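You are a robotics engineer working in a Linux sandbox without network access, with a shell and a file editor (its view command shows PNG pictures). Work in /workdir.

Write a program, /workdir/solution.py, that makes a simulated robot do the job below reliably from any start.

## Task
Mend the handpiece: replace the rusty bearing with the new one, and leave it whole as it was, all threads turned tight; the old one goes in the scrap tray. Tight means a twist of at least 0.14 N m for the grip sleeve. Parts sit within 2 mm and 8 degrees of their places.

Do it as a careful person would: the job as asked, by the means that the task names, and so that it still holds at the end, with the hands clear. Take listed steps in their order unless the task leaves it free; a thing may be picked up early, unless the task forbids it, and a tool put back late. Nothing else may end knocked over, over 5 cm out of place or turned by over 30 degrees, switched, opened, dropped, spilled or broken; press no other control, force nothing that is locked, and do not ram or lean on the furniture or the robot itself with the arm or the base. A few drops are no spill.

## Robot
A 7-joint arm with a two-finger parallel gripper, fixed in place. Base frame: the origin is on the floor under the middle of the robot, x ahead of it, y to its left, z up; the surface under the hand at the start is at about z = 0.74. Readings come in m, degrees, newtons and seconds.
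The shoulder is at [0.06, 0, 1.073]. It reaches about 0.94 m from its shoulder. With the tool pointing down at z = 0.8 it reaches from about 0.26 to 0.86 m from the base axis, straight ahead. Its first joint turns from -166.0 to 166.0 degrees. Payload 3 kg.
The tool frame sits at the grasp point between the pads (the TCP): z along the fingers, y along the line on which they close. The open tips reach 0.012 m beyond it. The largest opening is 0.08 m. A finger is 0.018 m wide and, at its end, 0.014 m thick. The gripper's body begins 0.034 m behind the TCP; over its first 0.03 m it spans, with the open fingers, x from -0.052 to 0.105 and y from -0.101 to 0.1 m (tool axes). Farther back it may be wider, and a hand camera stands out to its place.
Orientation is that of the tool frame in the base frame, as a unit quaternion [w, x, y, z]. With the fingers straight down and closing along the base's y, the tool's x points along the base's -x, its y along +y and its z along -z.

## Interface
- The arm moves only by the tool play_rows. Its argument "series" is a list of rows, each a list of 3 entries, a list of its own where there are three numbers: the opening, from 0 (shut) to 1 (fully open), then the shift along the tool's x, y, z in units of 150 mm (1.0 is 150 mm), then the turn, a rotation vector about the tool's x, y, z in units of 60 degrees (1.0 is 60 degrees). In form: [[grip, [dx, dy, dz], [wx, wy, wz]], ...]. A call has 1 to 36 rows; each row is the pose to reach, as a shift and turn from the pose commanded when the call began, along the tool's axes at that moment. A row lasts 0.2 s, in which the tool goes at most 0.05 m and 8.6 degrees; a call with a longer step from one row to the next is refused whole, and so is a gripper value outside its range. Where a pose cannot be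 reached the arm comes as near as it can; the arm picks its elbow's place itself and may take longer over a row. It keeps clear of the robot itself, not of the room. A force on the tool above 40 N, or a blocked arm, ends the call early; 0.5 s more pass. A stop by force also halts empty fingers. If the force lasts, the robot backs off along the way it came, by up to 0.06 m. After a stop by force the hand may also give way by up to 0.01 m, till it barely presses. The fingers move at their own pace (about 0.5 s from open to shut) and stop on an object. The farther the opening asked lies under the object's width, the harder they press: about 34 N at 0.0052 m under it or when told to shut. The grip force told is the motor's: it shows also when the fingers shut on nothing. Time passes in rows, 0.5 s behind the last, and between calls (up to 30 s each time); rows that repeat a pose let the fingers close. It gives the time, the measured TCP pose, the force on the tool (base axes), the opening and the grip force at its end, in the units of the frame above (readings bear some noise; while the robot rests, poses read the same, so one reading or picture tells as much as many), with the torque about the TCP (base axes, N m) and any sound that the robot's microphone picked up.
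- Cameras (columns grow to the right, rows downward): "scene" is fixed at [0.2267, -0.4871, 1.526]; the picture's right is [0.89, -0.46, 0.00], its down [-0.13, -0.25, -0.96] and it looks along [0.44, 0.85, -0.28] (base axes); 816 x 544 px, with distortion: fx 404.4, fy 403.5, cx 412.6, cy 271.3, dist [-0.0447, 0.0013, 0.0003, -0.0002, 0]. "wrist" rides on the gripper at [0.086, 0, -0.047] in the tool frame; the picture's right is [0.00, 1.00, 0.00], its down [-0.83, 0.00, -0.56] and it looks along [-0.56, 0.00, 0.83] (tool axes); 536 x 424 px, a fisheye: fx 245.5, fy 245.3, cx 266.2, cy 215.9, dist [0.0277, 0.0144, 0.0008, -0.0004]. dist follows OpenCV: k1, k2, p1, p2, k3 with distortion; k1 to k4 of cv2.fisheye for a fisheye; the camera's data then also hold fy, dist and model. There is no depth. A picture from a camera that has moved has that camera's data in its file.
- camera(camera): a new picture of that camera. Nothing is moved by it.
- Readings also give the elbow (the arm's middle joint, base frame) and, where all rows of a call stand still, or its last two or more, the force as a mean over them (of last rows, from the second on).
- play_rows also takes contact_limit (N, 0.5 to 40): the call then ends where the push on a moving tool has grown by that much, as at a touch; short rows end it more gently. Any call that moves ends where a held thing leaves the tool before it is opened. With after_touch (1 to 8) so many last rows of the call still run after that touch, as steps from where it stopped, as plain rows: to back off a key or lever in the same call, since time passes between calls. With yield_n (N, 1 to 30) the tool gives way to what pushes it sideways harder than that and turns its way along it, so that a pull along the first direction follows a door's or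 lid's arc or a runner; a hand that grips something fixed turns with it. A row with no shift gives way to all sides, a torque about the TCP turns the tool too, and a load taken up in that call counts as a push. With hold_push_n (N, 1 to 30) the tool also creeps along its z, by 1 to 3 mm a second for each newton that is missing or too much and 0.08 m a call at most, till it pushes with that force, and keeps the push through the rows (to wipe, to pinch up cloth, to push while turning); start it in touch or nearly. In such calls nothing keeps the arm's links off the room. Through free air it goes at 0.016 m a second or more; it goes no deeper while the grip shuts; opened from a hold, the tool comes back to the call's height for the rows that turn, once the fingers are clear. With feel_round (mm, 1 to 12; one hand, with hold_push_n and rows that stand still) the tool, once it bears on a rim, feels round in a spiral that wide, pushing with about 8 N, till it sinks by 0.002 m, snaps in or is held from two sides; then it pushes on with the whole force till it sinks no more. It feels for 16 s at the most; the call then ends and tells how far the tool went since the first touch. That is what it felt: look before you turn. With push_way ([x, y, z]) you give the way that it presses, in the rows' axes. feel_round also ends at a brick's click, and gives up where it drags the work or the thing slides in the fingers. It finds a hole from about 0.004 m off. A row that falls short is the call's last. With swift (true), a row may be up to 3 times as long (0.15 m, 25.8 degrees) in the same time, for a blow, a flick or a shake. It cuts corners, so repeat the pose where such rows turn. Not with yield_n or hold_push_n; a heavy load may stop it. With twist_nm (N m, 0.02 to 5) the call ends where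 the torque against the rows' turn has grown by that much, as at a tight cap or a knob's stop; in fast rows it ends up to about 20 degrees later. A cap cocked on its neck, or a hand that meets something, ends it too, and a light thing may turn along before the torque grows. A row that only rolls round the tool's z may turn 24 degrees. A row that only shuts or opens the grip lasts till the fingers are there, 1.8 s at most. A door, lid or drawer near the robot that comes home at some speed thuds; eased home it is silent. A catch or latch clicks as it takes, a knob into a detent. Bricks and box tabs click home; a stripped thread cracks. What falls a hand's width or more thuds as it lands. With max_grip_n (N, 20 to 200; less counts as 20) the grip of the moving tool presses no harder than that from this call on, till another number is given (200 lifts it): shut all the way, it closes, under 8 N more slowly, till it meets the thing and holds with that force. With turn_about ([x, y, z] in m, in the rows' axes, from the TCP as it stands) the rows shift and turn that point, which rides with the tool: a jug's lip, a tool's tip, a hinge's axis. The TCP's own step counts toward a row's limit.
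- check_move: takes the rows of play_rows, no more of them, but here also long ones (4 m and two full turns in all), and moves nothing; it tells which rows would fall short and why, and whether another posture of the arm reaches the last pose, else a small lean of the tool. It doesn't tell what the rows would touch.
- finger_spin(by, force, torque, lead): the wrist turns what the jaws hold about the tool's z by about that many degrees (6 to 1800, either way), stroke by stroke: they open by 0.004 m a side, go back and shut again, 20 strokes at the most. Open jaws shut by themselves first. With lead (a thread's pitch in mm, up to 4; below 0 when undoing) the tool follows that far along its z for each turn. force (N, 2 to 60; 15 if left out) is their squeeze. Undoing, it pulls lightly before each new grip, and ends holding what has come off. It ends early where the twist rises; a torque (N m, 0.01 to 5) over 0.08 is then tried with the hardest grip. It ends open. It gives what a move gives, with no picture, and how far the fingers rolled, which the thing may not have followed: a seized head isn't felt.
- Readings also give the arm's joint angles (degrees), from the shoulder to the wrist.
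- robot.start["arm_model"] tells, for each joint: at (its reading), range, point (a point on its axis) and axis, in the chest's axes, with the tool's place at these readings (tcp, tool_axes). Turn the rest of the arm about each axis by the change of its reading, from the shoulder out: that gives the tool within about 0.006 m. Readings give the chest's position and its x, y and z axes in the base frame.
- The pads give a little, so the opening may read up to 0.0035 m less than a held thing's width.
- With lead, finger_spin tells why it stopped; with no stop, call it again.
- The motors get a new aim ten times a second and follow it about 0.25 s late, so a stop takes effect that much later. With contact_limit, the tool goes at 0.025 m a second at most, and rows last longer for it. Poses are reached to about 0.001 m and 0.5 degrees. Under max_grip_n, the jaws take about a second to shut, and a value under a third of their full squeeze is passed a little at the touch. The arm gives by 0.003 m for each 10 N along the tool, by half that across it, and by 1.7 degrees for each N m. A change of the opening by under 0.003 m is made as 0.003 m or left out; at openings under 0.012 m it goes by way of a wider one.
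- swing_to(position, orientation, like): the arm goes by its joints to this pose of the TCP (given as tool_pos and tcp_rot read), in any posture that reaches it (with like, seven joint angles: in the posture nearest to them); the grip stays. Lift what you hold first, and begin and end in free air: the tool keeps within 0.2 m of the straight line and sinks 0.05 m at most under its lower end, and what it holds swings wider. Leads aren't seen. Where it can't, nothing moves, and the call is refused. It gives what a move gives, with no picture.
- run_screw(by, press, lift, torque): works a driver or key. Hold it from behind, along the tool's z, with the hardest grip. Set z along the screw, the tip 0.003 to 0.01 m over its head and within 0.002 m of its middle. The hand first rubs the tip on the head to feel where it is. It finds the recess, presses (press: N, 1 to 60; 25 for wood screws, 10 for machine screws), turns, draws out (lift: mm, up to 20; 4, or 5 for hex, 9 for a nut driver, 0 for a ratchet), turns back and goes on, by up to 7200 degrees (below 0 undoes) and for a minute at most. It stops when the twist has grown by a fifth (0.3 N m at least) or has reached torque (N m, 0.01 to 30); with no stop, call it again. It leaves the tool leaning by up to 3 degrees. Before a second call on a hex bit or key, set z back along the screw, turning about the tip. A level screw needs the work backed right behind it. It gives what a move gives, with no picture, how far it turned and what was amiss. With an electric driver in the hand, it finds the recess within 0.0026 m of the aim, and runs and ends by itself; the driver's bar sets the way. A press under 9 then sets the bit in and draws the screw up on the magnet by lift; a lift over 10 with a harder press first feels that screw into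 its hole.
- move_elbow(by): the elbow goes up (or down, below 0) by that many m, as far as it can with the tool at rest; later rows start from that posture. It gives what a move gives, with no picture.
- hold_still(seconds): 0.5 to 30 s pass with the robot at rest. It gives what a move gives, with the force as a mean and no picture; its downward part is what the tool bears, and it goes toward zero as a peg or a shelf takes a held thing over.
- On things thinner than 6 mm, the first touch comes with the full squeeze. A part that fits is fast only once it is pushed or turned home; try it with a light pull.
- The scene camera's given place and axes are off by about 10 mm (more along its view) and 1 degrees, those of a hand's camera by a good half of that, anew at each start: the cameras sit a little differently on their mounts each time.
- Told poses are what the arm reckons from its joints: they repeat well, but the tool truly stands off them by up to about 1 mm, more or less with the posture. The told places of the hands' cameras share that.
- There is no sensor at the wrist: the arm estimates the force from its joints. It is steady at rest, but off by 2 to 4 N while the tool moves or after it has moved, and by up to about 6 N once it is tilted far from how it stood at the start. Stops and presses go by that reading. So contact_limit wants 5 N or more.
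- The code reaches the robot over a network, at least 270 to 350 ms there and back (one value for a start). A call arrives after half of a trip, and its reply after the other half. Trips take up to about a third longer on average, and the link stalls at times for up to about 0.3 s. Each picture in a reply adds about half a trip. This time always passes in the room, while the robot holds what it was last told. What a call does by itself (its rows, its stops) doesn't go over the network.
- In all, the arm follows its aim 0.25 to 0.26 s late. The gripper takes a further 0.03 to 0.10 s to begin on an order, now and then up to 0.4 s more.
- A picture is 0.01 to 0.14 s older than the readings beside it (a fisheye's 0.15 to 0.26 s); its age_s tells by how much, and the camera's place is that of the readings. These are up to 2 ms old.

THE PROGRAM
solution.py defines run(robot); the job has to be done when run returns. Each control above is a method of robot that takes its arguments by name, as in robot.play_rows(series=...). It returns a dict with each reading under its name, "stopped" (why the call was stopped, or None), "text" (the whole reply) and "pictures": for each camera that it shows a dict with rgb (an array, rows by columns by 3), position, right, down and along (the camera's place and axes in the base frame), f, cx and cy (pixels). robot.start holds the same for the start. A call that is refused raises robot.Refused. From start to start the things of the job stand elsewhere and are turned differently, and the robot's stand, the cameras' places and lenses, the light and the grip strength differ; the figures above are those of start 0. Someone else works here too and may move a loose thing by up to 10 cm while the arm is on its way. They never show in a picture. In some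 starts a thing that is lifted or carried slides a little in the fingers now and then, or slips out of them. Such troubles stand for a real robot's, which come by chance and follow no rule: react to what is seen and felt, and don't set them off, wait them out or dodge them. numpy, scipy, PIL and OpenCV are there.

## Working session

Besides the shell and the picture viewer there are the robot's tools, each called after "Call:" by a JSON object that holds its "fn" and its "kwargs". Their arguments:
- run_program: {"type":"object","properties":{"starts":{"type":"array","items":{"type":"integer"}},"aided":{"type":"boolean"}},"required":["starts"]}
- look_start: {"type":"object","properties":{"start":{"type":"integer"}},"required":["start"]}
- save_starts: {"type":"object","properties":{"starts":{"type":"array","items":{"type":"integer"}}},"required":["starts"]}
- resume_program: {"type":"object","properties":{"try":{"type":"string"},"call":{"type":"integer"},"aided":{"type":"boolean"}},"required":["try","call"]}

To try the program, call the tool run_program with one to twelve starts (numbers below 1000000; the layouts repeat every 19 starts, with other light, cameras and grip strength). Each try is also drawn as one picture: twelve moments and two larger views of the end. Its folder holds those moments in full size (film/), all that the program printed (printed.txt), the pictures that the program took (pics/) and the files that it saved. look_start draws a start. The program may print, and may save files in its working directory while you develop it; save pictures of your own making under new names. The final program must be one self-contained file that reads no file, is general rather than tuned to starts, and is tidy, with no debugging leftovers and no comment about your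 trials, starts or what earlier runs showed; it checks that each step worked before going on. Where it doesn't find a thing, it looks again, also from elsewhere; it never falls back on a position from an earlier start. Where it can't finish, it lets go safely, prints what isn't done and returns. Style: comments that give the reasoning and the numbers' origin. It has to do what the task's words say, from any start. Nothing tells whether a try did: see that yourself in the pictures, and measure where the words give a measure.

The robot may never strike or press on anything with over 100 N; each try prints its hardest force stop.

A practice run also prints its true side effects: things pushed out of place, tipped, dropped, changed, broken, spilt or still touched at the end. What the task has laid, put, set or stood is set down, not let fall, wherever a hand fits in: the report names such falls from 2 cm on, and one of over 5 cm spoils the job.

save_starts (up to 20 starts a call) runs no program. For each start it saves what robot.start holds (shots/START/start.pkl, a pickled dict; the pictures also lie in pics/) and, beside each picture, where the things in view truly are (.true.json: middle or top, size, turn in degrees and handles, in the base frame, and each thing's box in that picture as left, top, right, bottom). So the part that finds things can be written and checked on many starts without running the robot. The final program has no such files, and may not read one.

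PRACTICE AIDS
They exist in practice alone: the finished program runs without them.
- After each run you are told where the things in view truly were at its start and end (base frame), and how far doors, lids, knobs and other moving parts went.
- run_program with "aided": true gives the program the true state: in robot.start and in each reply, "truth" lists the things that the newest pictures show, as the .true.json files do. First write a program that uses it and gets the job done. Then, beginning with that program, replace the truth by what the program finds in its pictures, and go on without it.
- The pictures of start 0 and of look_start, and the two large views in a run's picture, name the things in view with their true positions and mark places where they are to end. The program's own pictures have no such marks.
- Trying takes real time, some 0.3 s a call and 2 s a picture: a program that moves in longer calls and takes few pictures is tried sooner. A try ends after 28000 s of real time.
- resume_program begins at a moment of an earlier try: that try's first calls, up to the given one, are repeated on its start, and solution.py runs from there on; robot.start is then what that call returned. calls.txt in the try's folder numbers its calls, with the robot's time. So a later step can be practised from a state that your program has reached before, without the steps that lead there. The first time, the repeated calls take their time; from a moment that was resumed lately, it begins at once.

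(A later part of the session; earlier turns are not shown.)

```bash
cd /workdir; ls; ls dev | head -100; wc -l src/*; cat dev/build.sh
```

```text
dev
pics
runs
shots
solution.py
src
start0
base.py
build.sh
cal1.py
cam0.py
core1.py
crop.py
debug.py
e1.py
e10.py
e11.py
e12.py
e13.py
e14.py
e15.py
e16.py
e2.py
e20.py
e21.py
e22.py
e23.py
e24.py
e3.py
e4.py
e5.py
e6.py
e7.py
e8.py
e9.py
ed.py
final_048.py
final_055.py
homes.pkl
land.pkl
lg.sh
lib0.py
mk9.py
mont.py
rs.sh
sol_048.py
src_055
stray.py
stray_b.py
t.py
v.py
vis1.py
x1.py
x10.py
x11.py
x3.py
x4.py
x5.py
x6.py
x7.py
x8.py
x9.py
zoom.py
  137 src/p1_head.py
  434 src/p2_vision.py
  161 src/p3_arm.py
  869 src/p4_job.py
 1601 total
#!/bin/bash
# usage: build.sh [extra files appended]
cd /workdir; cat src/p[0-9]_*.py "$@" > solution.py; python3 -m pyflakes solution.py 2>/dev/null; python3 -c "import ast;ast.parse(open('solution.py').read())"; wc -l solution.py
```

```bash
cd /workdir; cat src/p1_head.py
```

```text
"""Mend the handpiece: change its rusty bearing for the new one.

The polisher is pulled and the grip sleeve unscrewed, and both are parked on the parts board. The
rusty bearing goes to the scrap tray and the new one onto the spindle; then sleeve and polisher go
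back. Everything is found with the wrist camera, whose mount is first calibrated on the handpiece.
A part that slips from the fingers is looked for, picked up again and set upright.

Lengths are in m and angles in degrees. A pose on the bench is (x, y, yaw). A stance of the hand is
(yaw, lean): the camera looks along the yaw, and the lean swings the fingertips that way.
"""
from collections import namedtuple
from contextlib import suppress
from itertools import product

import cv2
import numpy as np
from scipy.optimize import least_squares
from scipy.spatial.transform import Rotation

UP = np.array([0.0, 0.0, 1.0])

# The robot, the bench and the job, as the task describes them.
BENCH = 0.74
SHOULDER = np.array([0.06, 0.0, 1.073])
FULL_OPENING = 0.08
FINGERTIP = 0.012
FOREARM_RADIUS = 0.05
TIGHT = 0.14    # N m

# The parts, measured in calibrated pictures and by touch. Heights are those of the whole handpiece.
COLLAR_TOP = BENCH + 0.085      # the sleeve's lower rim screws down onto it
BEARING_SEAT = BENCH + 0.118
SPINDLE_TOP = BENCH + 0.146
POLISHER_TOP = BENCH + 0.1688
PLATE_TOP = BENCH + 0.010       # of the parts board and of the bearing holder
BLOCK_TOP = BENCH + 0.026       # the board's block, with a hole for the polisher's shank
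PEG_TOP = BENCH + 0.028         # the board's peg for the sleeve; the holder's pins are as high
PIN_SEAT = BENCH + 0.022        # the new bearing rests here on its pin
TRAY_FLOOR = BENCH + 0.004
TRAY_RIM = BENCH + 0.022
HOLE_AT, PEG_AT, PIN_AT = 0.028, -0.026, -0.024     # along the plates, from their middles
COLUMN_HALF, KNOB_AT = 0.027, -0.04     # the stand's column, and its clamping knob on the right
HEAD_RADIUS, HEAD_HEIGHT, POLISHER_LENGTH = 0.0096, 0.0073, 0.0348
SLEEVE_RADIUS, SLEEVE_LENGTH = 0.0135, 0.057
BEARING_RADIUS, BEARING_HEIGHT = 0.0085, 0.0065
THREAD_PITCH, THREAD_TURNS = 0.001, 3
CARD_WIDTH, CARD_LENGTH, CARD_LEAN = 0.42, 0.297, 26    # an A3 card that leans back

# A part: the width that the jaws read on it, the opening with which they pass it, and how far the
# TCP is above its lower end in the usual hold. Its shape is one or two turned pieces, each a list
# of (height, radius). Left to itself, it rests with its axis at one of the tilts.
Part = namedtuple("Part", "name width opening hang colour shape tilts")
HEAD_FOOT = POLISHER_LENGTH - HEAD_HEIGHT
POLISHER = Part("polisher", 0.0185, 0.034, HEAD_FOOT + HEAD_HEIGHT / 2, "green",
                (((0, 0.0015), (HEAD_FOOT - 0.002, 0.0015)),
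                 ((HEAD_FOOT, HEAD_RADIUS), (POLISHER_LENGTH, HEAD_RADIUS))), (74, 90, 180))
# Held any lower, the sleeve would bring the palm down on the spindle.
SLEEVE = Part("grip sleeve", 0.0255, 0.042, 0.0315, "steel",
              (((0, 0.0127), (0.017, SLEEVE_RADIUS), (0.032, 0.0129), (0.042, 0.011),
                (SLEEVE_LENGTH, 0.0073)),), (0, 96))
RING = (((0, BEARING_RADIUS), (BEARING_HEIGHT, BEARING_RADIUS)),)
# The old bearing is held near the fingertips, so that it can be set down on the tray's floor.
OLD_BEARING = Part("rusty bearing", 0.016, 0.030, 0.011, "rust", RING, (0, 90, 180))
NEW_BEARING = Part("new bearing", 0.016, 0.032, 0.004, "steel", RING, (0, 90, 180))


class Setback(Exception):
    """A step did not come off; it may be tried again after a fresh look."""


def waist(part):
    """The height of the middle of a part's thickest piece."""
    return (part.shape[-1][0][0] + part.shape[-1][-1][0]) / 2


def unit(vectors):
    return vectors / (np.linalg.norm(vectors, axis=-1, keepdims=True) + 1e-12)


def heading(yaw):
    angle = np.radians(yaw)
    return np.stack([np.cos(angle), np.sin(angle), 0 * angle], axis=-1)


def bearing_of(way):
    return np.degrees(np.arctan2(way[1], way[0]))


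def radial(point):
    """The yaw that points from the shoulder to a point."""
    return bearing_of(point[:2] - SHOULDER[:2])


def nearest_turn(yaw, wanted, period=360):
    return wanted + (yaw - wanted + period / 2) % period - period / 2


def at(point, z):
    return np.array([point[0], point[1], z], float)


def distance(a, b):
    """Distance on the bench, whatever the heights."""
    return np.hypot(a[0] - b[0], a[1] - b[1])


def turned(vectors, yaw):
    return np.asarray(vectors, float) @ np.array([heading(yaw), heading(yaw + 90), UP])


def placed(points, pose):
    """Points of a thing, given in its own axes, in the base frame."""
    return turned(points, pose[2]) + at(pose, 0)


def tool_axes(yaw, lean):
    upright = np.column_stack([-heading(yaw), heading(yaw + 90), -UP])
    return upright @ Rotation.from_euler("y", -lean, degrees=True).as_matrix()


def quaternion_axes(q):
    return Rotation.from_quat([*q[1:], q[0]]).as_matrix()


def hand_boxes(opening):
    """The hand as boxes (low corner, high corner) in tool axes; the four of the fingers first."""
    h = opening / 2
    return np.array([
        [[-0.009, h, -0.010], [0.009, h + 0.014, FINGERTIP]],
        [[-0.009, -h - 0.014, -0.010], [0.009, -h, FINGERTIP]],
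        [[-0.011, h, -0.034], [0.011, h + 0.027, -0.010]],
        [[-0.011, -h - 0.027, -0.034], [0.011, -h, -0.010]],
        [[-0.052, -0.101, -0.130], [0.052, 0.101, -0.034]],     # body
        [[0.052, -0.025, -0.110], [0.105, 0.025, -0.034]],      # camera
        [[-0.060, -0.060, -0.300], [0.060, 0.060, -0.130]]])    # wrist
```

```bash
cd /workdir; sed -n 1,420p src/p4_job.py
```

```text
# ----------------------------------------------------------------------------------------- the job

TRAVEL = BENCH + 0.20   # at this TCP height a held sleeve passes well over the spindle
HOVER = 0.045           # the last picture is taken this far above the working height
TOUCH = 6               # N; the force estimate is off by up to 4 N while the arm moves
LEANS = (0, 8, 16, 24, -10, -20)
STEEP = 28              # at a greater lean, the camera no longer looks down on a held part
SCOOP_LEAN = -40        # the most at which the fingertips reach the bench before the palm does
LOW_LEANS = (0, 10, 20, -15, -30, SCOOP_LEAN)
TIP_LEAN = -55          # from a grip at 18, this tilts a part past its tipping point
# Costs of a stance: from the first on the hand is likely to brush something, and from the second
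# on it would be well inside it, or out of reach.
AWKWARD, WORST = 11, 14
# Where a blocked part is tried next, in mm ahead and to the left. The fittings' chamfers catch
# from about 1 mm, and the camera judges ahead less well than sideways.
PROBES = ((0, 0), (-1, 0), (1, 0), (0, 1), (0, -1), (-1.8, -0.8), (1.8, 0.8), (-1.8, 0.8),
          (1.8, -0.8), (0, 2), (0, -2), (-3, 0), (3, 0))
# Off the handpiece a part has a seat: on which thing, how far along it, and its lower end's height.
SEATS = {POLISHER: ("board", HOLE_AT, PLATE_TOP), SLEEVE: ("board", PEG_AT, PLATE_TOP),
         NEW_BEARING: ("holder", PIN_AT, PIN_SEAT), OLD_BEARING: ("tray", 0, TRAY_FLOOR)}
# The height of its lower end on the handpiece. Unscrewed, the sleeve rests on top of its thread.
HOMES = {POLISHER: POLISHER_TOP - POLISHER_LENGTH, SLEEVE: COLLAR_TOP + THREAD_TURNS * THREAD_PITCH,
         NEW_BEARING: BEARING_SEAT, OLD_BEARING: BEARING_SEAT}


class Workplace:
    """Where everything is, and how the hand gets there."""

    def __init__(self, robot):
        self.robot, self.arm = robot, Arm(robot)
        self.mount = np.zeros(6)
        self.home = self.card = None    # poses of the handpiece's axis and of the card
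        self.poses = {}                 # of the loose things
        self.first_views = []           # of the untouched workplace
        self.spots = {}                 # where parts were laid aside
        # The held part's axis is offset ahead of the TCP, and its lower end drops under the TCP.
        # If it hangs crooked, that tip is off the axis (ahead and to the left); the tips are guesses.
        self.offset, self.drop, self.tips = 0.0, 0.0, [np.zeros(3)]
        # A part is at "home" on the handpiece, on its "seat" or in the "hand". One that has fallen
        # is "astray" until it is laid "aside".
        self.where = {POLISHER: "home", SLEEVE: "home", OLD_BEARING: "home", NEW_BEARING: "seat"}

    def look(self):
        return View(self.robot.camera(camera="wrist"), self.arm.now, self.mount)

    def beside_home(self, ahead, left, z):
        return placed([ahead, left, z], self.home)

    def survey(self):
        """Find the handpiece, the card and the loose things, and calibrate the camera on them."""
        arm, view = self.arm, View(self.robot.start, self.robot.start, self.mount)
        # Lookouts lie high over everything, on an arc around the robot.
        lookouts = radial(arm.aim) + np.array([0, 40, -40, 80, -80])
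        for yaw in [None, *lookouts]:
            if yaw is not None:
                arm.go(at(SHOULDER, 1.15) + 0.42 * heading(yaw), yaw, 0)
                view = self.look()
            for rough in search(view, STAND, view.tcp, 0.6):
                self.home = at(rough, nearest_turn(rough[2], radial(rough), 180))
                try:
                    arm.go(self.beside_home(-0.03, 0, BENCH + 0.30), self.home[2], 0, FULL_OPENING)
                    if self.calibrate():
                        return
                except Setback as setback:
                    print(f"survey: {setback}")
                arm.to_height(BENCH + 0.30)
        raise Setback("the handpiece was not found")

    def calibrate(self):
        """The camera sits up to 1 cm off its told place. Seen from several sides, the polisher's
        head, the stand and the plates agree only under the right mount."""
        arm, first = self.arm, self.look()
        rough = search(first, STAND, self.home, 0.05)
        if not rough:
            return False
        stand = locate(first, STAND, at(rough[0], nearest_turn(rough[0][2], self.home[2], 180)), 5)[0]
        head, share = locate(first, head_outline(POLISHER_TOP), stand, 14)
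        if share < 0.4:
            return False
        self.home = at(head, stand[2])
        outlines = {"head": head_outline(POLISHER_TOP), "stand": STAND}
        poses = {"head": head, "stand": stand}
        views, sightings = [first], []

        def sight(view, names, slack):
            for name in names:
                pose, share = locate(view, outlines[name], poses[name], slack)
                # A plate that is not about where it was may have been moved, and is left out.
                if share > 0.4 and (name not in LOOSE or distance(pose, poses[name]) < 0.008):
                    yield name, outlines[name], find_edges(view, outlines[name], pose)

        sightings += sight(first, outlines, 0)
        for ahead, left, z, turn in ((0, 0, 0.23, 55), (0, 0, 0.23, -55), (-0.03, -0.11, 0.22, -10),
                                     (-0.03, 0.10, 0.22, 15), (0, 0, 0.205, 0)):
            arm.go(self.beside_home(ahead, left, BENCH + z), self.home[2] + turn)
            views.append(self.look())
            sightings += sight(views[-1], outlines, 20 if len(views) < 4 else 8)
            self.mount, poses = adjust(sightings, self.mount, poses, "soft_l1")
        for view in views:
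            view.remount(self.mount)
        # Now the plates can be told apart by their size, and their sharp edges refine the fit.
        for name in ("board", "holder"):
            if any(self.recognise(name, view) for view in views):
                outlines[name], poses[name] = LOOSE[name], self.poses[name]
        for slack, loss in ((3, "soft_l1"), (0, "cauchy")):
            sightings = [seen for view in views for seen in sight(view, outlines, slack)]
            self.mount, poses = adjust(sightings, self.mount, poses, loss)
        if sum(name == "head" and support(edges, outline, poses[name]) > 0.5
               for name, outline, edges in sightings) < 4:
            self.mount = np.zeros(6)
            return False
        self.home = at(poses["head"], poses["stand"][2])
        cards = (find_card(view, self.home) for view in views)
        self.card, self.first_views = next((card for card in cards if card is not None), None), views
        # A part that falls may roll far, so the rest of the bench is pictured, too.
        for yaw in radial(self.home) + np.array([-30, 30]):
            self.travel(SHOULDER + 0.52 * heading(yaw), yaw, 0, height=BENCH + 0.30)
            views.append(self.look())
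        for name in LOOSE:
            if not any(self.recognise(name, view) for view in views):
                self.hunt(name)
        return True

    def recognise(self, name, view):
        """Look for a loose thing all over one picture."""
        known = self.poses.get(name)
        pose = identify(view, name, *((self.home, 0.4) if known is None else (known, 0.2)))
        if pose is None:
            return False
        if known is not None:
            pose[2] = nearest_turn(pose[2], known[2], 180)
        elif name != "tray":
            # A plate's ends differ by the dark hole in the block or by the bearing's blue seal.
            def mark(end):
                if name == "board":
                    return view.dark_spot(placed([HOLE_AT, 0, BLOCK_TOP], end), 0.0015, 0.0055)
                seal = placed([PIN_AT, 0, PIN_SEAT + BEARING_HEIGHT], end) + circle(0.0065, 0)
                r, _, b = view.colours(seal).mean(axis=0)
                return b / r
            pose = max(pose, pose + [0, 0, 180], key=mark)
        self.poses[name] = pose
        return True

    def lookouts(self):
        """Pictures from high over the work, from several sides."""
        for ahead, left, turn in ((-0.03, 0, 0), (-0.05, -0.16, -20), (-0.05, 0.16, 20),
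                                  (-0.20, 0, 0), (-0.03, -0.10, 60), (-0.03, 0.10, -60)):
            self.travel(self.beside_home(ahead, left, 0), self.home[2] + turn, self.arm.lean,
                        height=BENCH + 0.28)
            yield self.look()

    def revisit(self):
        """The first pictures taken anew, so that what has changed stands out."""
        views = []
        for earlier in self.first_views:
            self.travel(earlier.tcp, nearest_turn(earlier.yaw, self.home[2]), 0, FULL_OPENING, earlier.tcp[2])
            views.append(self.look())
            views[-1].earlier = earlier
            for name in LOOSE:
                self.refresh(name, views[-1])
        return views

    def hunt(self, name):
        if not any(self.recognise(name, view) for view in self.lookouts()):
            raise Setback(f"the {name} was not found")

    def track(self, name, view):
        """Measure a loose thing again; False if it is not about where it was."""
        pose, share = locate(view, LOOSE[name], self.poses[name])
        if share < 0.35 or distance(pose, self.poses[name]) > 0.005:
            return False
        self.poses[name] = pose
        return True

    def refresh(self, name, view):
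        """Keep up with a loose thing if a picture shows its place plainly."""
        in_view = view.sees(placed(LOOSE[name].points, self.poses[name])).mean()
        if in_view > 0.7 and not self.track(name, view):
            self.recognise(name, view)

    def seat(self, part):
        """Where a part's lower end is on its seat."""
        name, along, z = SEATS[part]
        point = placed([along, 0, z], self.poses[name])
        if name == "tray":
            # Of a tray at the end of the arm's reach, the near half is used.
            point -= np.clip(distance(point, SHOULDER) - 0.80, 0, 0.012) * heading(radial(point))
        return point

    def obstacles(self, part, near, on_post=False):
        """Points of all that the hand has to miss near a point, but for the part it deals with.
        With on_post, it is to work on the spindle, peg or pin there, which is left out."""
        fitted = {other for other in self.where if self.where[other] == "home" and other is not part}
        points = [post(self.home, SLEEVE_RADIUS, BENCH + 0.04, COLLAR_TOP + 0.005),
                  placed(box_outline("blue", (COLUMN_HALF, COLUMN_HALF), BENCH + 0.042, 0).points, self.home),
                  post(self.beside_home(0, KNOB_AT, 0), 0.012, BENCH + 0.015, BENCH + 0.04)]
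        if not on_post or distance(near, self.home) > 0.01:
            points.append(post(self.home, SLEEVE_RADIUS if SLEEVE in fitted else BEARING_RADIUS,
                               COLLAR_TOP, POLISHER_TOP if POLISHER in fitted else SPINDLE_TOP))
        if self.card is not None:
            up, across = np.mgrid[0:CARD_LENGTH:0.01, -CARD_WIDTH / 2 - 0.02:CARD_WIDTH / 2 + 0.021:0.01]
            slope = np.radians(CARD_LEAN)
            face = np.stack([up * np.sin(slope) - 0.005, across, BENCH + up * np.cos(slope)], axis=-1)
            points.append(placed(face.reshape(-1, 3), self.card))
        if "tray" in self.poses:
            points.append(placed(box_outline("red", (0.053, 0.038), TRAY_RIM, 0).points, self.poses["tray"]))
        sleeve_top = PLATE_TOP + SLEEVE_LENGTH if self.where[SLEEVE] == "seat" else PEG_TOP
        block_top = PLATE_TOP + POLISHER_LENGTH if self.where[POLISHER] == "seat" else BLOCK_TOP
        for name, along, radius, top in (("board", PEG_AT, SLEEVE_RADIUS, sleeve_top),
                                         ("board", HOLE_AT, 0.012, block_top),
                                         ("holder", PIN_AT, 0.007, PEG_TOP),
                                         ("holder", -PIN_AT, 0.007, PEG_TOP)):
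            if name in self.poses:
                centre = placed([along, 0, 0], self.poses[name])
                if not on_post or distance(near, centre) > 0.005:
                    points.append(post(centre, radius, PLATE_TOP, top))
        points += [post(spot, 0.02, BENCH, BENCH + POLISHER_LENGTH) for other, spot in self.spots.items()
                   if self.where[other] == "aside" and other is not part]
        points = np.vstack(points)
        return points[np.linalg.norm(points[:, :2] - near[:2], axis=1) < 0.25]

    def effort(self, point, yaw, lean, opening, obstacles, margin):
        """The cost of working at a point, straight down from above. The hand likes to face the
        bench upright, to keep a margin clear and to stay short of the arm's limits."""
        axes = tool_axes(yaw, lean)
        column = [at(point, z) for z in np.linspace(point[2], max(point[2], TRAVEL), 4)]
        room = min(clearance(p, axes, opening, obstacles) for p in column)
        stretch = max(wrist_reach(p, axes) for p in column)
        twist = abs(yaw - radial(point) - 45)
        return (abs(yaw - self.home[2]) / 100 + abs(lean) / 8 + 600 * max(0, margin - room)
                + 1000 * max(0, stretch - 0.706) + 0.15 * max(0, twist - 150))

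    def stance(self, part, point, leans):
        """The best (cost, yaw, lean) for dealing with a part at a point. Ties go to the lower yaw,
        so that a part is taken up as it was set down."""
        obstacles = self.obstacles(part, point, on_post=True)
        return min((round(self.effort(point, yaw, lean, part.opening, obstacles, 0.012), 3), yaw, lean)
                   for yaw in wrist_yaw(self.home[2] + np.arange(0, 360, 10), point) for lean in leans)

    def travel(self, point, yaw, lean, opening=None, height=TRAVEL):
        """Up, and over to above a point; higher than usual where the card is in the way."""
        arm = self.arm
        obstacles = np.vstack([self.obstacles(arm.load, end) for end in (arm.aim, point)])
        for z in (height, BENCH + 0.26, BENCH + 0.32):
            z = max(z, height)
            way = np.linspace(np.r_[at(arm.aim, z), arm.yaw, arm.lean], np.r_[at(point, z), yaw, lean], 12)
            if all(clearance(p[:3], tool_axes(*p[3:]), arm.opening, obstacles) > 0.01 for p in way):
                break
        if arm.aim[2] < z - 0.002:
            arm.to_height(z, step=0.025)
        step = 0.03 if arm.load else 0.04
        # Far out, the hand reaches only while it leans outwards; it draws in to turn.
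        excess = max(wrist_reach(p[:3], tool_axes(*p[3:])) for p in way) - 0.715
        if excess > 0:
            inward = -(excess + 0.015) * heading(radial(point))
            arm.go(at(arm.aim, z) + inward, step=step)
            arm.go(at(point, z) + inward, yaw, lean, opening, step=step)
        arm.go(at(point, z), yaw, lean, opening, step=step)

    def approach(self, part, leans):
        """Hover over a part's seat, which someone may have moved meanwhile, and measure it anew.
        Gives the pictures from travel height and from close by."""
        arm, name = self.arm, SEATS[part][0]
        for _ in range(6):
            target = self.seat(part) + part.hang * UP
            _, yaw, lean = self.stance(part, target, leans)
            self.travel(target, yaw, lean, None if arm.load else part.opening)
            view, planned = self.look(), dict(self.poses)
            for other in LOOSE.keys() - {name}:
                self.refresh(other, view)
            if not self.track(name, view) and not self.recognise(name, view):
                self.hunt(name)
            if distance(arm.aim, target) > 0.005 or any(
                    distance(planned[other], self.poses[other]) > 0.005 for other in LOOSE):
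                continue
            arm.go(self.seat(part) + (part.hang + HOVER) * UP, step=0.03)
            close = self.look()
            if self.track(name, close):
                return view, close
        raise Setback(f"the {name} could not be measured")

    def over_home(self, part, leans):
        arm = self.arm
        _, yaw, lean = self.stance(part, at(self.home, HOMES[part] + part.hang), leans)
        self.travel(self.home, yaw, lean, None if arm.load else part.opening)

    def is_at(self, part, foot, view):
        """Does the picture show a part standing with its lower end at a point?"""
        if part is POLISHER:
            return view.shows("green", foot + circle(0.0065, POLISHER_LENGTH - 0.001)).mean() > 0.5
        if part is SLEEVE:
            tops = bench_grid(foot, 0.003, foot[2] + SLEEVE_LENGTH, 0.0015).reshape(-1, 3)
            return max(view.dark_spot(top, 0.003, 0.0063) for top in tops) > 0.45    # its hole
        colour = "blue" if part is NEW_BEARING else "rust"
        return view.shows(colour, foot + circle(0.0065, BEARING_HEIGHT)).mean() > 0.25

    def is_seated(self, part, view):
        if part is not OLD_BEARING:
            return self.is_at(part, self.seat(part), view)
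        floor = np.stack(np.broadcast_arrays(np.arange(-0.046, 0.047, 0.001)[:, None],
                                             np.arange(-0.031, 0.032, 0.001), TRAY_FLOOR + 0.005), axis=-1)
        # Seen from above, the bearing takes the red out of some 200 of these square millimetres.
        red, green, _ = view.colours(placed(floor, self.poses["tray"])).T
        return 80 < np.sum(red - green < np.median(red - green) / 2) < 500

    def is_home(self, part, view):
        if part is SLEEVE:
            # It is there if it hides the bearing.
            return not any(self.is_at(bearing, at(self.home, BEARING_SEAT), view)
                           for bearing in (OLD_BEARING, NEW_BEARING))
        # A polisher that is not pushed home stands higher.
        return any(self.is_at(part, at(self.home, HOMES[part] + up), view)
                   for up in ((0, 0.005, 0.01) if part is POLISHER else (0,)))


class Salvage(Workplace):
    """Gets a fallen part back into the hand, upright. If it has toppled, it is first moved to a
    free spot, where the hand has room to grip it aslant."""

    def __init__(self, robot):
        super().__init__(robot)
        self.misses = []    # the (place, yaw, lean) of each vain attempt at a fallen part

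    def hold(self, part, foot, tilt=0):
        """Note how a part sits in the fingers, from where its lower end was when they shut and how
        far it was tilted towards the yaw."""
        x, _, z = (foot - self.arm.position) @ tool_axes(self.arm.yaw, -tilt)
        self.offset, self.drop = -x, z
        self.where[part], self.tips = "hand", [np.zeros(3)]

    def floor(self, point):
        """The point under a point on the bench, on a plate or in the tray."""
        for name, pose in self.poses.items():
            if np.all(abs(turned(at(point - pose, 0), -pose[2])[:2]) < LOOSE[name].half):
                return at(point, TRAY_FLOOR if name == "tray" else PLATE_TOP)
        return at(point, BENCH)

    def walls(self):
        """The low walls that a fingertip meets near the bench, at their top and halfway down."""
        tops = np.vstack([placed(STAND.points, self.home),
                          *(placed(LOOSE[name].points, self.poses[name]) for name in LOOSE)])
        return np.vstack([tops, tops - (tops[:, 2:] - BENCH) / 2 * UP])

    def free_spot(self, part):
        """Bare bench in easy reach, with room for the hand to turn on the spot."""
        grid = bench_grid(self.home, 0.3, BENCH, 0.02).reshape(-1, 3)
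        spots = []
        for spot in grid[abs(np.linalg.norm(grid[:, :2] - SHOULDER[:2], axis=1) - 0.52) < 0.13]:
            ring = spot + circle(0.05, 0)
            if any(np.mean(view.sees(ring) & view.shows("bench", ring)) > 0.95 for view in self.first_views):
                points = np.vstack([self.obstacles(part, spot), self.walls()])
                # Tall things have to be missed by the hand's body, which reaches out 0.115.
                room = np.linalg.norm(points[:, :2] - spot[:2], axis=1) - 0.06 * (points[:, 2] > BENCH + 0.04)
                spots.append((min(room.min(), 0.09) - 0.05 * distance(spot, self.home), *spot))
        if not spots or max(spots)[0] < 0.06:
            raise Setback("there is no free spot on the bench")
        return np.array(max(spots)[1:])

    def inspect(self, part, near):
        """Pictures of a place from three sides, each from as close as the hand can come."""
        earlier = min((view for view in self.first_views if view.sees(near + circle(0.03, 0)).all()),
                      key=lambda view: distance(view.eye, near), default=None)
        # The upright hand reaches 0.75 from the shoulder at any yaw.
        station = near - max(0, distance(near, SHOULDER) - 0.75) * heading(radial(near))
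        obstacles, views = self.obstacles(part, station), []
        for yaw in radial(station) + np.array([-60, 30, 120]):
            self.travel(station, yaw, 0, FULL_OPENING)
            for z in (BENCH + 0.09, BENCH + 0.14):
                if clearance(at(station, z), self.arm.axes, FULL_OPENING, obstacles) > 0.015:
                    self.arm.to_height(z, step=0.005, touch=2 * TOUCH)
                    break
            views.append(self.look())
            views[-1].earlier = earlier
        return views

    def fits(self, part, views, spots):
        """The (likeness, waist, axis) of a part near each of some spots, the best first."""
        # Other steel may look new in the pictures: a parked part, a bare pin or the stand.
        taken = [(self.seat(other), 0.018) for other in SEATS if self.where[other] == "seat"]
        taken += [(self.spots[other], 0.03) for other in self.spots
                  if self.where[other] == "aside" and other is not part]
        taken += [(self.seat(other), 0.008) for other in (POLISHER, SLEEVE, NEW_BEARING)]
        taken += [(self.home, COLUMN_HALF), (self.beside_home(0, KNOB_AT, 0), 0.016)]
        fits = [fit_part(views, part, self.floor(spot)) for spot in spots]
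        return sorted((fit for fit in fits
                       if part.colour != "steel" or all(distance(fit[1], spot) > gap for spot, gap in taken)),
                      key=lambda fit: -fit[0])

    def find(self, part):
        """The waist and axis of a loose part. What looks like it from afar is inspected closely.
        The mirroring sleeve has the weakest likeness, about 0.3; a moved shadow has about 0.1."""
        if self.where[part] == "aside":
            places = [self.spots[part]]
        else:
            views = self.revisit()
            fits = self.fits(part, views, new_spots(views, part, self.home, 0.7))
            places = [self.floor(centre) for score, centre, _ in fits[:3] if score > 0.16]
        for place in places:
            views = self.inspect(part, place)
            for score, centre, axis in self.fits(part, views, [place, *new_spots(views, part, place, 0.04)]):
                if score > 0.25:
                    return centre, axis
        raise Setback("it was not found")

    def doubt(self, centre, yaw, lean):
        """The extra cost of a stance much like one that has already failed at this place."""
        return 3 * sum(np.hypot(nearest_turn(yaw - miss[0], 0, 180), 2 * (lean - miss[1])) < 25
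                       for place, *miss in self.misses if distance(place, centre) < 0.015)

    def grips(self, part, centre, axis, leans, turns):
        """The ways to grip a loose part with the hand turned by one of the turns from its axis:
        (cost, yaw, lean, the least and the most width between the jaws, x, y, z)."""
        obstacles, walls = self.obstacles(part, centre), self.walls()
        lying, length = abs(axis[2]) < 0.9, part.shape[-1][-1][0] - part.shape[-1][0][0]
        for turn, lean in product(turns if lying else range(0, 360, 15), leans):
            yaw = wrist_yaw(bearing_of(axis) + turn, centre)
            axes, (along, across, _) = tool_axes(yaw, lean), abs(heading(turn * lying))
            # Jaws that close askew may or may not turn the part into line.
            most = along * part.width + across * length
            least = min(most, part.width, length if across > 0.1 else most)
```

```bash
cd /workdir; sed -n 420,869p src/p4_job.py
```

```text
            least = min(most, part.width, length if across > 0.1 else most)
            low = max(centre[2], self.floor(centre)[2] + 0.001 + depth(hand_boxes(0)[:2], axes))
            # In a tight place, the edge or the very end of the pads will do. On the faces of the
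            # polisher's head, they have to stay beside its shank.
            on_faces = part is POLISHER and across > 0.1
            shifts = (-0.013, 0.013) if on_faces else (0, -0.004, 0.004, -0.008, 0.008)
            for shift, lift in product(shifts, (0, 0.005)):
                point = at(centre, low + lift) + shift * heading(yaw)
                x, _, z = (centre - point) @ axes
                if np.min(np.abs(shifts)) - 0.002 < abs(x) < max(shifts) + 0.001 and z < FINGERTIP:
                    # No wall may be under the open fingers, nor between them.
                    room = min(clearance(point, axes, opening, walls) for opening in (0, most + 0.012))
                    cost = (self.effort(point, yaw, lean, most + 0.012, obstacles, 0.005)
                            + 1000 * max(0, 0.004 - room) + 200 * (abs(x) + lift)
                            + 300 * max(0, z - 0.006) + 6 * along * across)
                    if cost < WORST:
                        yield cost + self.doubt(centre, yaw, lean), yaw, lean, least, most, *point

    def drag(self, part, centre, axis, grip_cost):
        """Press the shut fingertips on a part and slide it to where a grip costs less; False if
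        there is no such way."""
        arm, obstacles, walls = self.arm, self.obstacles(part, centre), self.walls()
        tops = [2 * centre - self.floor(centre)]
        if part is SLEEVE and abs(axis[2]) < 0.9:
            # As it lies, either end of its back may be easier to reach.
            tops += [centre + (height - waist(part)) * axis + radius * UP
                     for height, radius in ((0.010, 0.0132), (0.047, 0.0098))]

        def pressing(top, yaw, lean, shift):
            """The cost and the TCP with the fingertips' lowest edge on the part."""
            axes = tool_axes(yaw, lean)
            point = tops[top] + shift - axes @ [0.009 * np.sign(lean), 0, FINGERTIP]
            return (self.effort(point, yaw, lean, 0, obstacles, 0.008) + self.doubt(centre, yaw, lean)
                    + 1000 * max(0, 0.002 - clearance(point, axes, 0, walls)) + 2 * (top > 0), point)

        stances = product(range(len(tops)), wrist_yaw(self.home[2] + np.arange(0, 360, 15), centre),
                          range(SCOOP_LEAN, 31, 5))
        stances = sorted(stances, key=lambda stance: pressing(*stance, 0)[0])[:20]
        # Where no grip is possible, even a drag that brushes something is worth trying. A round part
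        # rolls out from under the fingers after a short way, so it may take several.
        drags, limit = [], min(grip_cost(centre) - 1, 1.5 * WORST)
        for length, way in product((0.05, 0.10), heading(np.arange(0, 360, 30))):
            shifts = np.linspace(0, length, 6)[:, None] * way
            # The part may slide along a wall or away from it, but not into it.
            gaps = np.linalg.norm((centre + shifts[:, None] - walls)[..., :2], axis=-1).min(axis=1)
            cost, stance = min((max(pressing(*stance, shift)[0] for shift in shifts), stance)
                               for stance in stances)
            if cost < limit and gaps.min() > min(gaps[0], part.width / 2) - 0.002:
                then = grip_cost(centre + shifts[-1])
                if then < limit:
                    drags.append((cost + then + 60 * length, *stance, *shifts[-1]))
        if not drags:
            return False
        _, top, yaw, lean, *shift = min(drags)
        point = pressing(top, yaw, lean, 0)[1]
        self.misses.append((centre, yaw, lean))
        self.travel(point, yaw, lean, 0)
        arm.to_height(point[2] + 0.015, step=0.005, touch=TOUCH + 2)
        arm.to_height(point[2] - 0.005, step=0.002, touch=TOUCH)
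        # The arm gives by 0.3 mm for each newton, so this presses with some 10 N.
        arm.to_height(arm.position[2] - 0.003)
        arm.go(arm.aim + shift, step=0.003, touch=2 * TOUCH)
        arm.to_height(arm.aim[2] + 0.02, step=0.004)
        return True

    def seize(self, part, centre, axis, leans, turns):
        def best(place):
            return min(self.grips(part, place, axis, leans, turns), default=[np.inf])

        arm, grip = self.arm, best(centre)
        if grip[0] > AWKWARD and self.drag(part, centre, axis, lambda place: best(place)[0]):
            raise Setback("it had to be dragged clear")
        if grip[0] == np.inf:
            raise Setback("the hand cannot get at it")
        _, yaw, lean, least, most, *point = grip
        self.misses.append((centre, yaw, lean))
        self.travel(point, yaw, lean, most + 0.012)
        if not arm.go(point, step=0.004, touch=TOUCH + 2):
            arm.to_height(arm.position[2] + 0.001)
        arm.grip(part._replace(width=least, opening=most + 0.012), most - least)
        self.misses.clear()

    def lay_aside(self, part, spot, yaw, lean):
        """Lay the held part down on the bench."""
        arm = self.arm
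        arm.to_height(arm.aim[2] + 0.03, step=0.008)
        self.travel(spot, wrist_yaw(yaw, spot), lean)
        arm.to_height(BENCH + 0.07, step=0.02)
        body, fingers = (depth(boxes, arm.axes) for boxes in np.split(hand_boxes(0), [4])[::-1])
        # The fingers open only a little, so that a round part comes to rest between them.
        opening = arm.now["width"] + 0.006
        with suppress(Setback):     # if it slips now, it is as good as down
            if not arm.to_height(BENCH + max(body + 0.003, fingers - 0.003), step=0.003, touch=TOUCH):
                arm.to_height(arm.position[2] + 0.001)
        arm.release(opening)
        self.robot.hold_still(seconds=1)
        arm.to_height(BENCH + 0.07, step=0.006)
        self.where[part], self.spots[part] = "aside", spot

    def rescue(self, part):
        """Take a loose part in the hand or, if it cannot be held upright yet, lay it down better."""
        arm, (centre, axis) = self.arm, self.find(part)
        tilt = min(part.tilts, key=lambda rest: abs(rest - np.degrees(np.arccos(axis[2]))))
        any_turn = range(0, 360, 90 if part is POLISHER else 15)
        if part is OLD_BEARING or tilt == 0 or (part is NEW_BEARING and tilt == 180):
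            self.seize(part, centre, axis, LEANS, any_turn)
            self.hold(part, centre - waist(part) * UP)
            arm.to_height(arm.aim[2] + 0.03, step=0.008)
        elif self.where[part] == "astray":
            spot = self.free_spot(part)
            self.seize(part, centre, axis, LOW_LEANS, any_turn)
            self.lay_aside(part, spot, arm.yaw + self.facing(part, spot) - bearing_of(axis), arm.lean)
        elif part is not NEW_BEARING and tilt != 180:
            # A quarter turn of the lean stands it up; the hand cannot lean far either way.
            self.seize(part, centre, axis, (SCOOP_LEAN,), (0,))
            axis = np.sin(np.radians(tilt)) * heading(arm.yaw) + np.cos(np.radians(tilt)) * UP
            self.hold(part, centre - waist(part) * axis, tilt)
            arm.to_height(arm.aim[2] + 0.03, step=0.008)
            # Facing outwards at a fair distance, the wrist's joints allow that much lean.
            self.travel(SHOULDER + 0.64 * heading(radial(centre)), radial(centre), SCOOP_LEAN + tilt)
        else:
            # What stands on its head or on its edge is tipped over.
            self.seize(part, centre, axis, (18,), (0, 180))
            self.lay_aside(part, self.spots[part], self.facing(part, self.spots[part]), TIP_LEAN)

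    def facing(self, part, spot):
        """The yaw at which the hand can best lean far over at a spot."""
        return self.stance(part, spot + 0.03 * UP, (TIP_LEAN,))[1]


class Repair(Salvage):
    """The steps of the job. Each is checked, and tried again from what is then seen."""

    screwed = True      # the sleeve is on its thread

    def bring(self, part, goals):
        """Move a part to the first of the goals, until it is found at one of them."""
        unsure = False
        for _ in range(28):
            try:
                if unsure:
                    self.let_go()
                    self.where[part], unsure = self.whereabouts(part), False
                elif self.where[part] != "hand":
                    self.take(part)
                elif goals[0] == "home":
                    self.fit(part)
                elif part is OLD_BEARING:
                    self.scrap(part)
                else:
                    self.park(part)
            except Setback as setback:
                print(f"{part.name}: {setback}")
                unsure = self.where[part] != "hand" or not self.arm.load
            if self.where[part] in goals and not unsure:
                return
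        raise Setback(f"the {part.name} could not be moved")

    def let_go(self):
        """Lay down what is held, and open the fingers."""
        arm = self.arm
        if arm.load:
            part = next(part for part in self.where if part.name == arm.load.name)
            spot = self.free_spot(part)
            _, yaw, lean = self.stance(part, spot + 0.03 * UP, (np.clip(arm.lean, -30, 12),))
            self.lay_aside(part, spot, yaw, lean)
        arm.go(opening=max(arm.opening, OLD_BEARING.opening))

    def whereabouts(self, part):
        self.where[part] = "astray"
        self.over_home(part, (0,))
        if self.is_home(part, self.look()):
            return "home"
        # A bearing that has fallen into the tray is still to be set down properly.
        seated = part is not OLD_BEARING and self.is_seated(part, self.approach(part, LEANS)[0])
        return "seat" if seated else "astray"

    def shared_lean(self, part):
        """A part stays upright only if it is set down with the lean with which it was picked up."""
        if part is OLD_BEARING:
            return 0
        ends = at(self.home, HOMES[part] + part.hang), self.seat(part) + part.hang * UP
        return min(LEANS, key=lambda lean: sum(self.stance(part, end, (lean,))[0] for end in ends))

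    def close_on(self, part, point):
        """Come down around a part that stands at a point, and grip it."""
        arm = self.arm
        if not arm.go(point, step=0.005, touch=TOUCH + 2) and not arm.go(point, step=0.003, touch=TOUCH + 2):
            raise Setback(f"the fingers met something beside the {part.name}")
        arm.grip(part)
        self.hold(part, at(point, arm.position[2] - part.hang))

    def take(self, part):
        {"home": self.take_off, "seat": self.pick_up}.get(self.where[part], self.rescue)(part)

    def take_off(self, part):
        """Take a part off the handpiece."""
        arm, grip, lean = self.arm, at(self.home, HOMES[part] + part.hang), self.shared_lean(part)
        self.over_home(part, (0,) if part is SLEEVE and self.screwed else (lean,))
        view = self.look()
        if part is POLISHER:
            grip[2] -= min(0, head_sag(view, at(self.home, POLISHER_TOP)))
        elif part is SLEEVE and self.screwed:
            self.unscrew()
        elif not self.is_home(part, view):
            raise Setback("it is not on the handpiece")
        if arm.load and abs(lean) > 1:
            # The sleeve is unscrewed upright, and then gripped anew with the lean.
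            arm.go(grip - 0.004 * UP, step=0.003, touch=TOUCH)
            arm.release(part.opening)
            self.over_home(part, (lean,))
        if not arm.load:
            arm.go(grip + 0.015 * UP, step=0.02)
            self.close_on(part, grip)
        # Straight up and slowly, until the part is off the spindle.
        arm.go(at(self.home, SPINDLE_TOP + part.hang + 0.008), step=0.004 if part is POLISHER else 0.008)

    def around_sleeve(self, foot):
        """Centre the open fingers on the fitted sleeve, whose lower end is at that height."""
        self.arm.go(at(self.home, foot + SLEEVE.hang), opening=SLEEVE.opening, step=0.005, touch=TOUCH + 2)

    def unscrew(self):
        """Turn the sleeve back until a light pull lifts it; ends holding it."""
        arm = self.arm
        arm.go(at(self.home, SPINDLE_TOP), step=0.02)
        self.around_sleeve(COLLAR_TOP)
        # One call manages a little less than the three turns.
        for turn in (950, 250, 250, 250, 400, 400, 950):
            arm.spin(by=-turn, force=60, lead=-1000 * THREAD_PITCH)
            if turn < 950 and arm.try_grip(SLEEVE):
                start = arm.position[2]
                free = arm.to_height(start + 0.008, step=0.002, touch=TOUCH + 2)
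                if free and arm.position[2] > start + 0.006:
                    self.screwed = False
                    self.hold(SLEEVE, at(self.home, arm.position[2] - SLEEVE.hang))
                    return
                arm.release(SLEEVE.opening)
            self.around_sleeve(HOMES[SLEEVE])
        raise Setback("it did not come off its thread")

    def pick_up(self, part):
        """Take a part from its seat."""
        arm, name = self.arm, SEATS[part][0]
        if not any(self.is_seated(part, view) for view in self.approach(part, (self.shared_lean(part),))):
            raise Setback(f"it is not on the {name}")
        foot = self.seat(part)
        self.close_on(part, foot + part.hang * UP)
        arm.to_height(foot[2] + part.hang + 0.012, step=0.003)
        # A part that jams takes the light plate along; then it is set back and gripped anew.
        if not self.track(name, self.look()) and not self.recognise(name, self.look()):
            arm.to_height(foot[2] + part.hang - 0.002, step=0.003, touch=TOUCH)
            arm.release(part.opening)
            raise Setback(f"the {name} came along")
        arm.to_height(foot[2] + part.hang + HOVER, step=0.008)

    def hang(self, part, view):
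        """How far below the TCP the held part now ends; it may have slid in the fingers."""
        foot = view.tcp + self.offset * heading(view.yaw) - self.drop * UP
        if part is NEW_BEARING or self.arm.lean > STEEP:
            return self.drop
        if part is POLISHER:
            return self.drop + head_sag(view, foot + POLISHER_LENGTH * UP)
        return self.drop + sleeve_sag(view, foot)

    def measure_tip(self, *views):
        """The polisher can hang crooked by a few degrees, which is millimetres at its tip. Its
        shank is faint against some backgrounds, so only what two pictures agree on is believed."""
        tips = [np.zeros(3)]
        for view in views:
            head = view.tcp + self.offset * heading(view.yaw)
            head[2] += POLISHER.hang - self.hang(POLISHER, view)
            tips.append(turned(shank_tip(view, head), -view.yaw))
        tip = np.median(tips, axis=0)
        # A drawing on the card behind it can mislead both, so plumb remains the second guess.
        self.tips = [tip, np.zeros(3)] if np.linalg.norm(tip) > 0.0012 else [tip]

    def look_from_above(self):
        self.arm.to_height(max(self.arm.aim[2], TRAVEL), step=0.025)
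        return self.look()

    def insert(self, part, foot, mouth, hang, force=TOUCH):
        """Lower the held part until its lower end, which enters at the height of the mouth, is at
        the foot. Where it is blocked, it is tried again a little aside."""
        arm = self.arm
        # How well its height is known; a bearing's slide in the fingers is not measured.
        play = {POLISHER: 0.004, SLEEVE: 0.006}.get(part, 0.010)
        level = mouth + hang + play
        for probe, tip in product(PROBES, self.tips):
            axis = foot + turned([probe[0] / 1000 - self.offset, probe[1] / 1000, 0], arm.yaw)
            entry = axis - turned(tip, arm.yaw)
            arm.go(at(entry, level), step=0.01)
            # The polisher's tip goes in first; then the hand comes over it and so sets it upright.
            if part is POLISHER and not arm.go(at(entry, mouth + hang - 0.005), step=0.002, touch=TOUCH + 2):
                arm.to_height(level, step=0.005)
                continue
            # A touch may be no more than a chamfer that guides the part, so it is followed up.
            for _ in range(4):
                before = arm.position[2]
                arm.go(at(axis, foot[2] + hang - 0.007), step=0.004, touch=force)
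                short = arm.position[2] - foot[2] - hang
                if short < -0.005:
                    arm.to_height(mouth + hang + play, step=0.005)
                    raise Setback("there was nothing under it")
                if short < play:
                    return
                if before - arm.position[2] < 0.001:
                    break
            level = mouth + hang + play if part is POLISHER else arm.position[2] + 0.004
            arm.to_height(level, step=0.005)
        arm.to_height(mouth + hang + play, step=0.005)
        raise Setback("it would not go into its place")

    def park(self, part):
        """Stand the held polisher or sleeve on the parts board."""
        arm = self.arm
        before = self.look_from_above()
        after, close = self.approach(part, (arm.lean,))
        if part is POLISHER:
            self.measure_tip(before, after)
        foot = self.seat(part)
        self.insert(part, foot, BLOCK_TOP if part is POLISHER else PEG_TOP, self.hang(part, close))
        arm.release(part.opening)
        arm.to_height(foot[2] + part.hang + HOVER + 0.02, step=0.015)
        view = self.look()
        self.track("board", view)
        if not self.is_seated(part, view):
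            raise Setback("it did not stay on the board")
        self.where[part] = "seat"

    def scrap(self, part):
        """Lay the held bearing on the tray's floor. It need not stay level."""
        arm = self.arm
        self.approach(part, LEANS)
        foot = self.seat(part)
        arm.go(foot + 0.025 * UP, step=0.02)
        arm.go(foot + (FINGERTIP - 0.006) * UP, step=0.0015, touch=TOUCH)
        # Just off the floor, or the opening fingers would drag the tray along.
        arm.to_height(arm.position[2] + 0.0015)
        arm.release(part.opening)
        # So light a part can cling to a pad; then the fingers close on it again.
        arm.to_height(arm.aim[2] + 0.02, step=0.01)
        if arm.try_grip(part):
            raise Setback("it clung to a finger")
        if not self.is_seated(part, self.look_from_above()):
            raise Setback("it did not stay in the tray")
        self.where[part] = "seat"

    def fit(self, part):
        """Put the held part on the handpiece."""
        arm, foot = self.arm, at(self.home, HOMES[part])
        before = self.look_from_above() if part is POLISHER else None
        self.over_home(part, (arm.lean,))
        after = self.look()
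        if part is POLISHER and arm.lean < STEEP:
            self.measure_tip(before, after)
        hang = self.hang(part, after)
        # The polisher has to pass the chuck's catch, which takes up to 20 N.
        self.insert(part, foot, SPINDLE_TOP, hang, 26 if part is POLISHER else TOUCH)
        arm.release(part.opening)
        self.over_home(part, (0,))
        if not self.is_home(part, self.look()):
            raise Setback("it did not stay on the handpiece")
        self.where[part] = "home"

    def run_down(self):
        """Spin the sleeve down its thread; True once it bears on the collar."""
        arm = self.arm
        self.over_home(SLEEVE, (0,))
        arm.go(at(self.home, SPINDLE_TOP), step=0.02)
        self.around_sleeve(HOMES[SLEEVE])
        self.screwed = True
        for _ in range(4):
            reason = arm.spin(by=1200, force=30, lead=1000 * THREAD_PITCH, torque=TIGHT + 0.08)
            if "twist" in reason and collar_gap(self.look(), self.home) < 0.001:
                return True
            self.around_sleeve(COLLAR_TOP + 0.002)
        return False

    def tighten(self):
        """Screw the sleeve tight. If it misses its thread, it is taken off and put on afresh."""
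        arm = self.arm
        for tries_left in (2, 1, 0):
            if self.run_down():
                break
            if not tries_left:
                raise Setback("the grip sleeve did not run down its thread")
            self.bring(SLEEVE, ("hand",))
            self.bring(SLEEVE, ("home",))
        # The arm's torque estimate is off by some 0.1 N m, so a margin is added. The pads hold up
        # to 0.4 N m or more, but that depends on the strength of the grip.
        for margin in (0.2, 0.1, 0.1):
            arm.go(at(self.home, COLLAR_TOP + SLEEVE.hang + 0.001), self.home[2] + 20, 0, SLEEVE.opening)
            arm.grip(SLEEVE)
            tight = arm.twist(40, TIGHT + margin)
            arm.release(SLEEVE.opening)
            if tight:
                return
        raise Setback("the twist did not rise")

    def press_polisher(self):
        """See that the polisher's head is as low as it was, and press it down if not."""
        arm = self.arm
        for force in (25, 32, 39, None):
            self.over_home(POLISHER, (0,))
            if head_sag(self.look(), at(self.home, POLISHER_TOP)) > -0.0015:
                return
            if force:
                arm.go(at(self.home, TRAVEL), opening=0)
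                arm.to_height(POLISHER_TOP + FINGERTIP - 0.012, step=0.003, touch=force)
                arm.to_height(TRAVEL)
        raise Setback("the polisher stands too high")

    def steps(self):
        return (("find the handpiece", self.survey),
                ("pull the polisher", lambda: self.bring(POLISHER, ("seat", "aside"))),
                ("take off the grip sleeve", lambda: self.bring(SLEEVE, ("seat", "aside"))),
                ("scrap the rusty bearing", lambda: self.bring(OLD_BEARING, ("seat",))),
                ("fit the new bearing", lambda: self.bring(NEW_BEARING, ("home",))),
                ("put on the grip sleeve", lambda: self.bring(SLEEVE, ("home",))),
                ("tighten the grip sleeve", self.tighten),
                ("put in the polisher", lambda: self.bring(POLISHER, ("home",))),
                ("press the polisher home", self.press_polisher))

    def can_skip(self, step):
        """A lost rusty bearing or a slack sleeve need not keep the handpiece in pieces."""
        return not self.arm.load and (step.startswith("scrap") and self.where[OLD_BEARING] == "astray"
                                      or step.startswith("tighten") and self.where[SLEEVE] == "home")

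    def withdraw(self):
        try:
            self.let_go()
            self.arm.to_height(max(self.arm.aim[2], BENCH + 0.28))
        except (Setback, self.robot.Refused) as reason:
            print(f"The hand could not be withdrawn: {reason}.")


def run(robot):
    repair, undone = Repair(robot), []
    steps = repair.steps()
    for number, (name, step) in enumerate(steps):
        try:
            step()
        except Exception as reason:     # whatever it is, the hand still has to let go and withdraw
            print(f"Could not {name}: {reason}.")
            if not repair.can_skip(name):
                undone += [name for name, _ in steps[number:]]
                break
            undone.append(name)
    repair.withdraw()
    print(f"Not done: {'; '.join(undone)}." if undone else "The handpiece is mended.")
```

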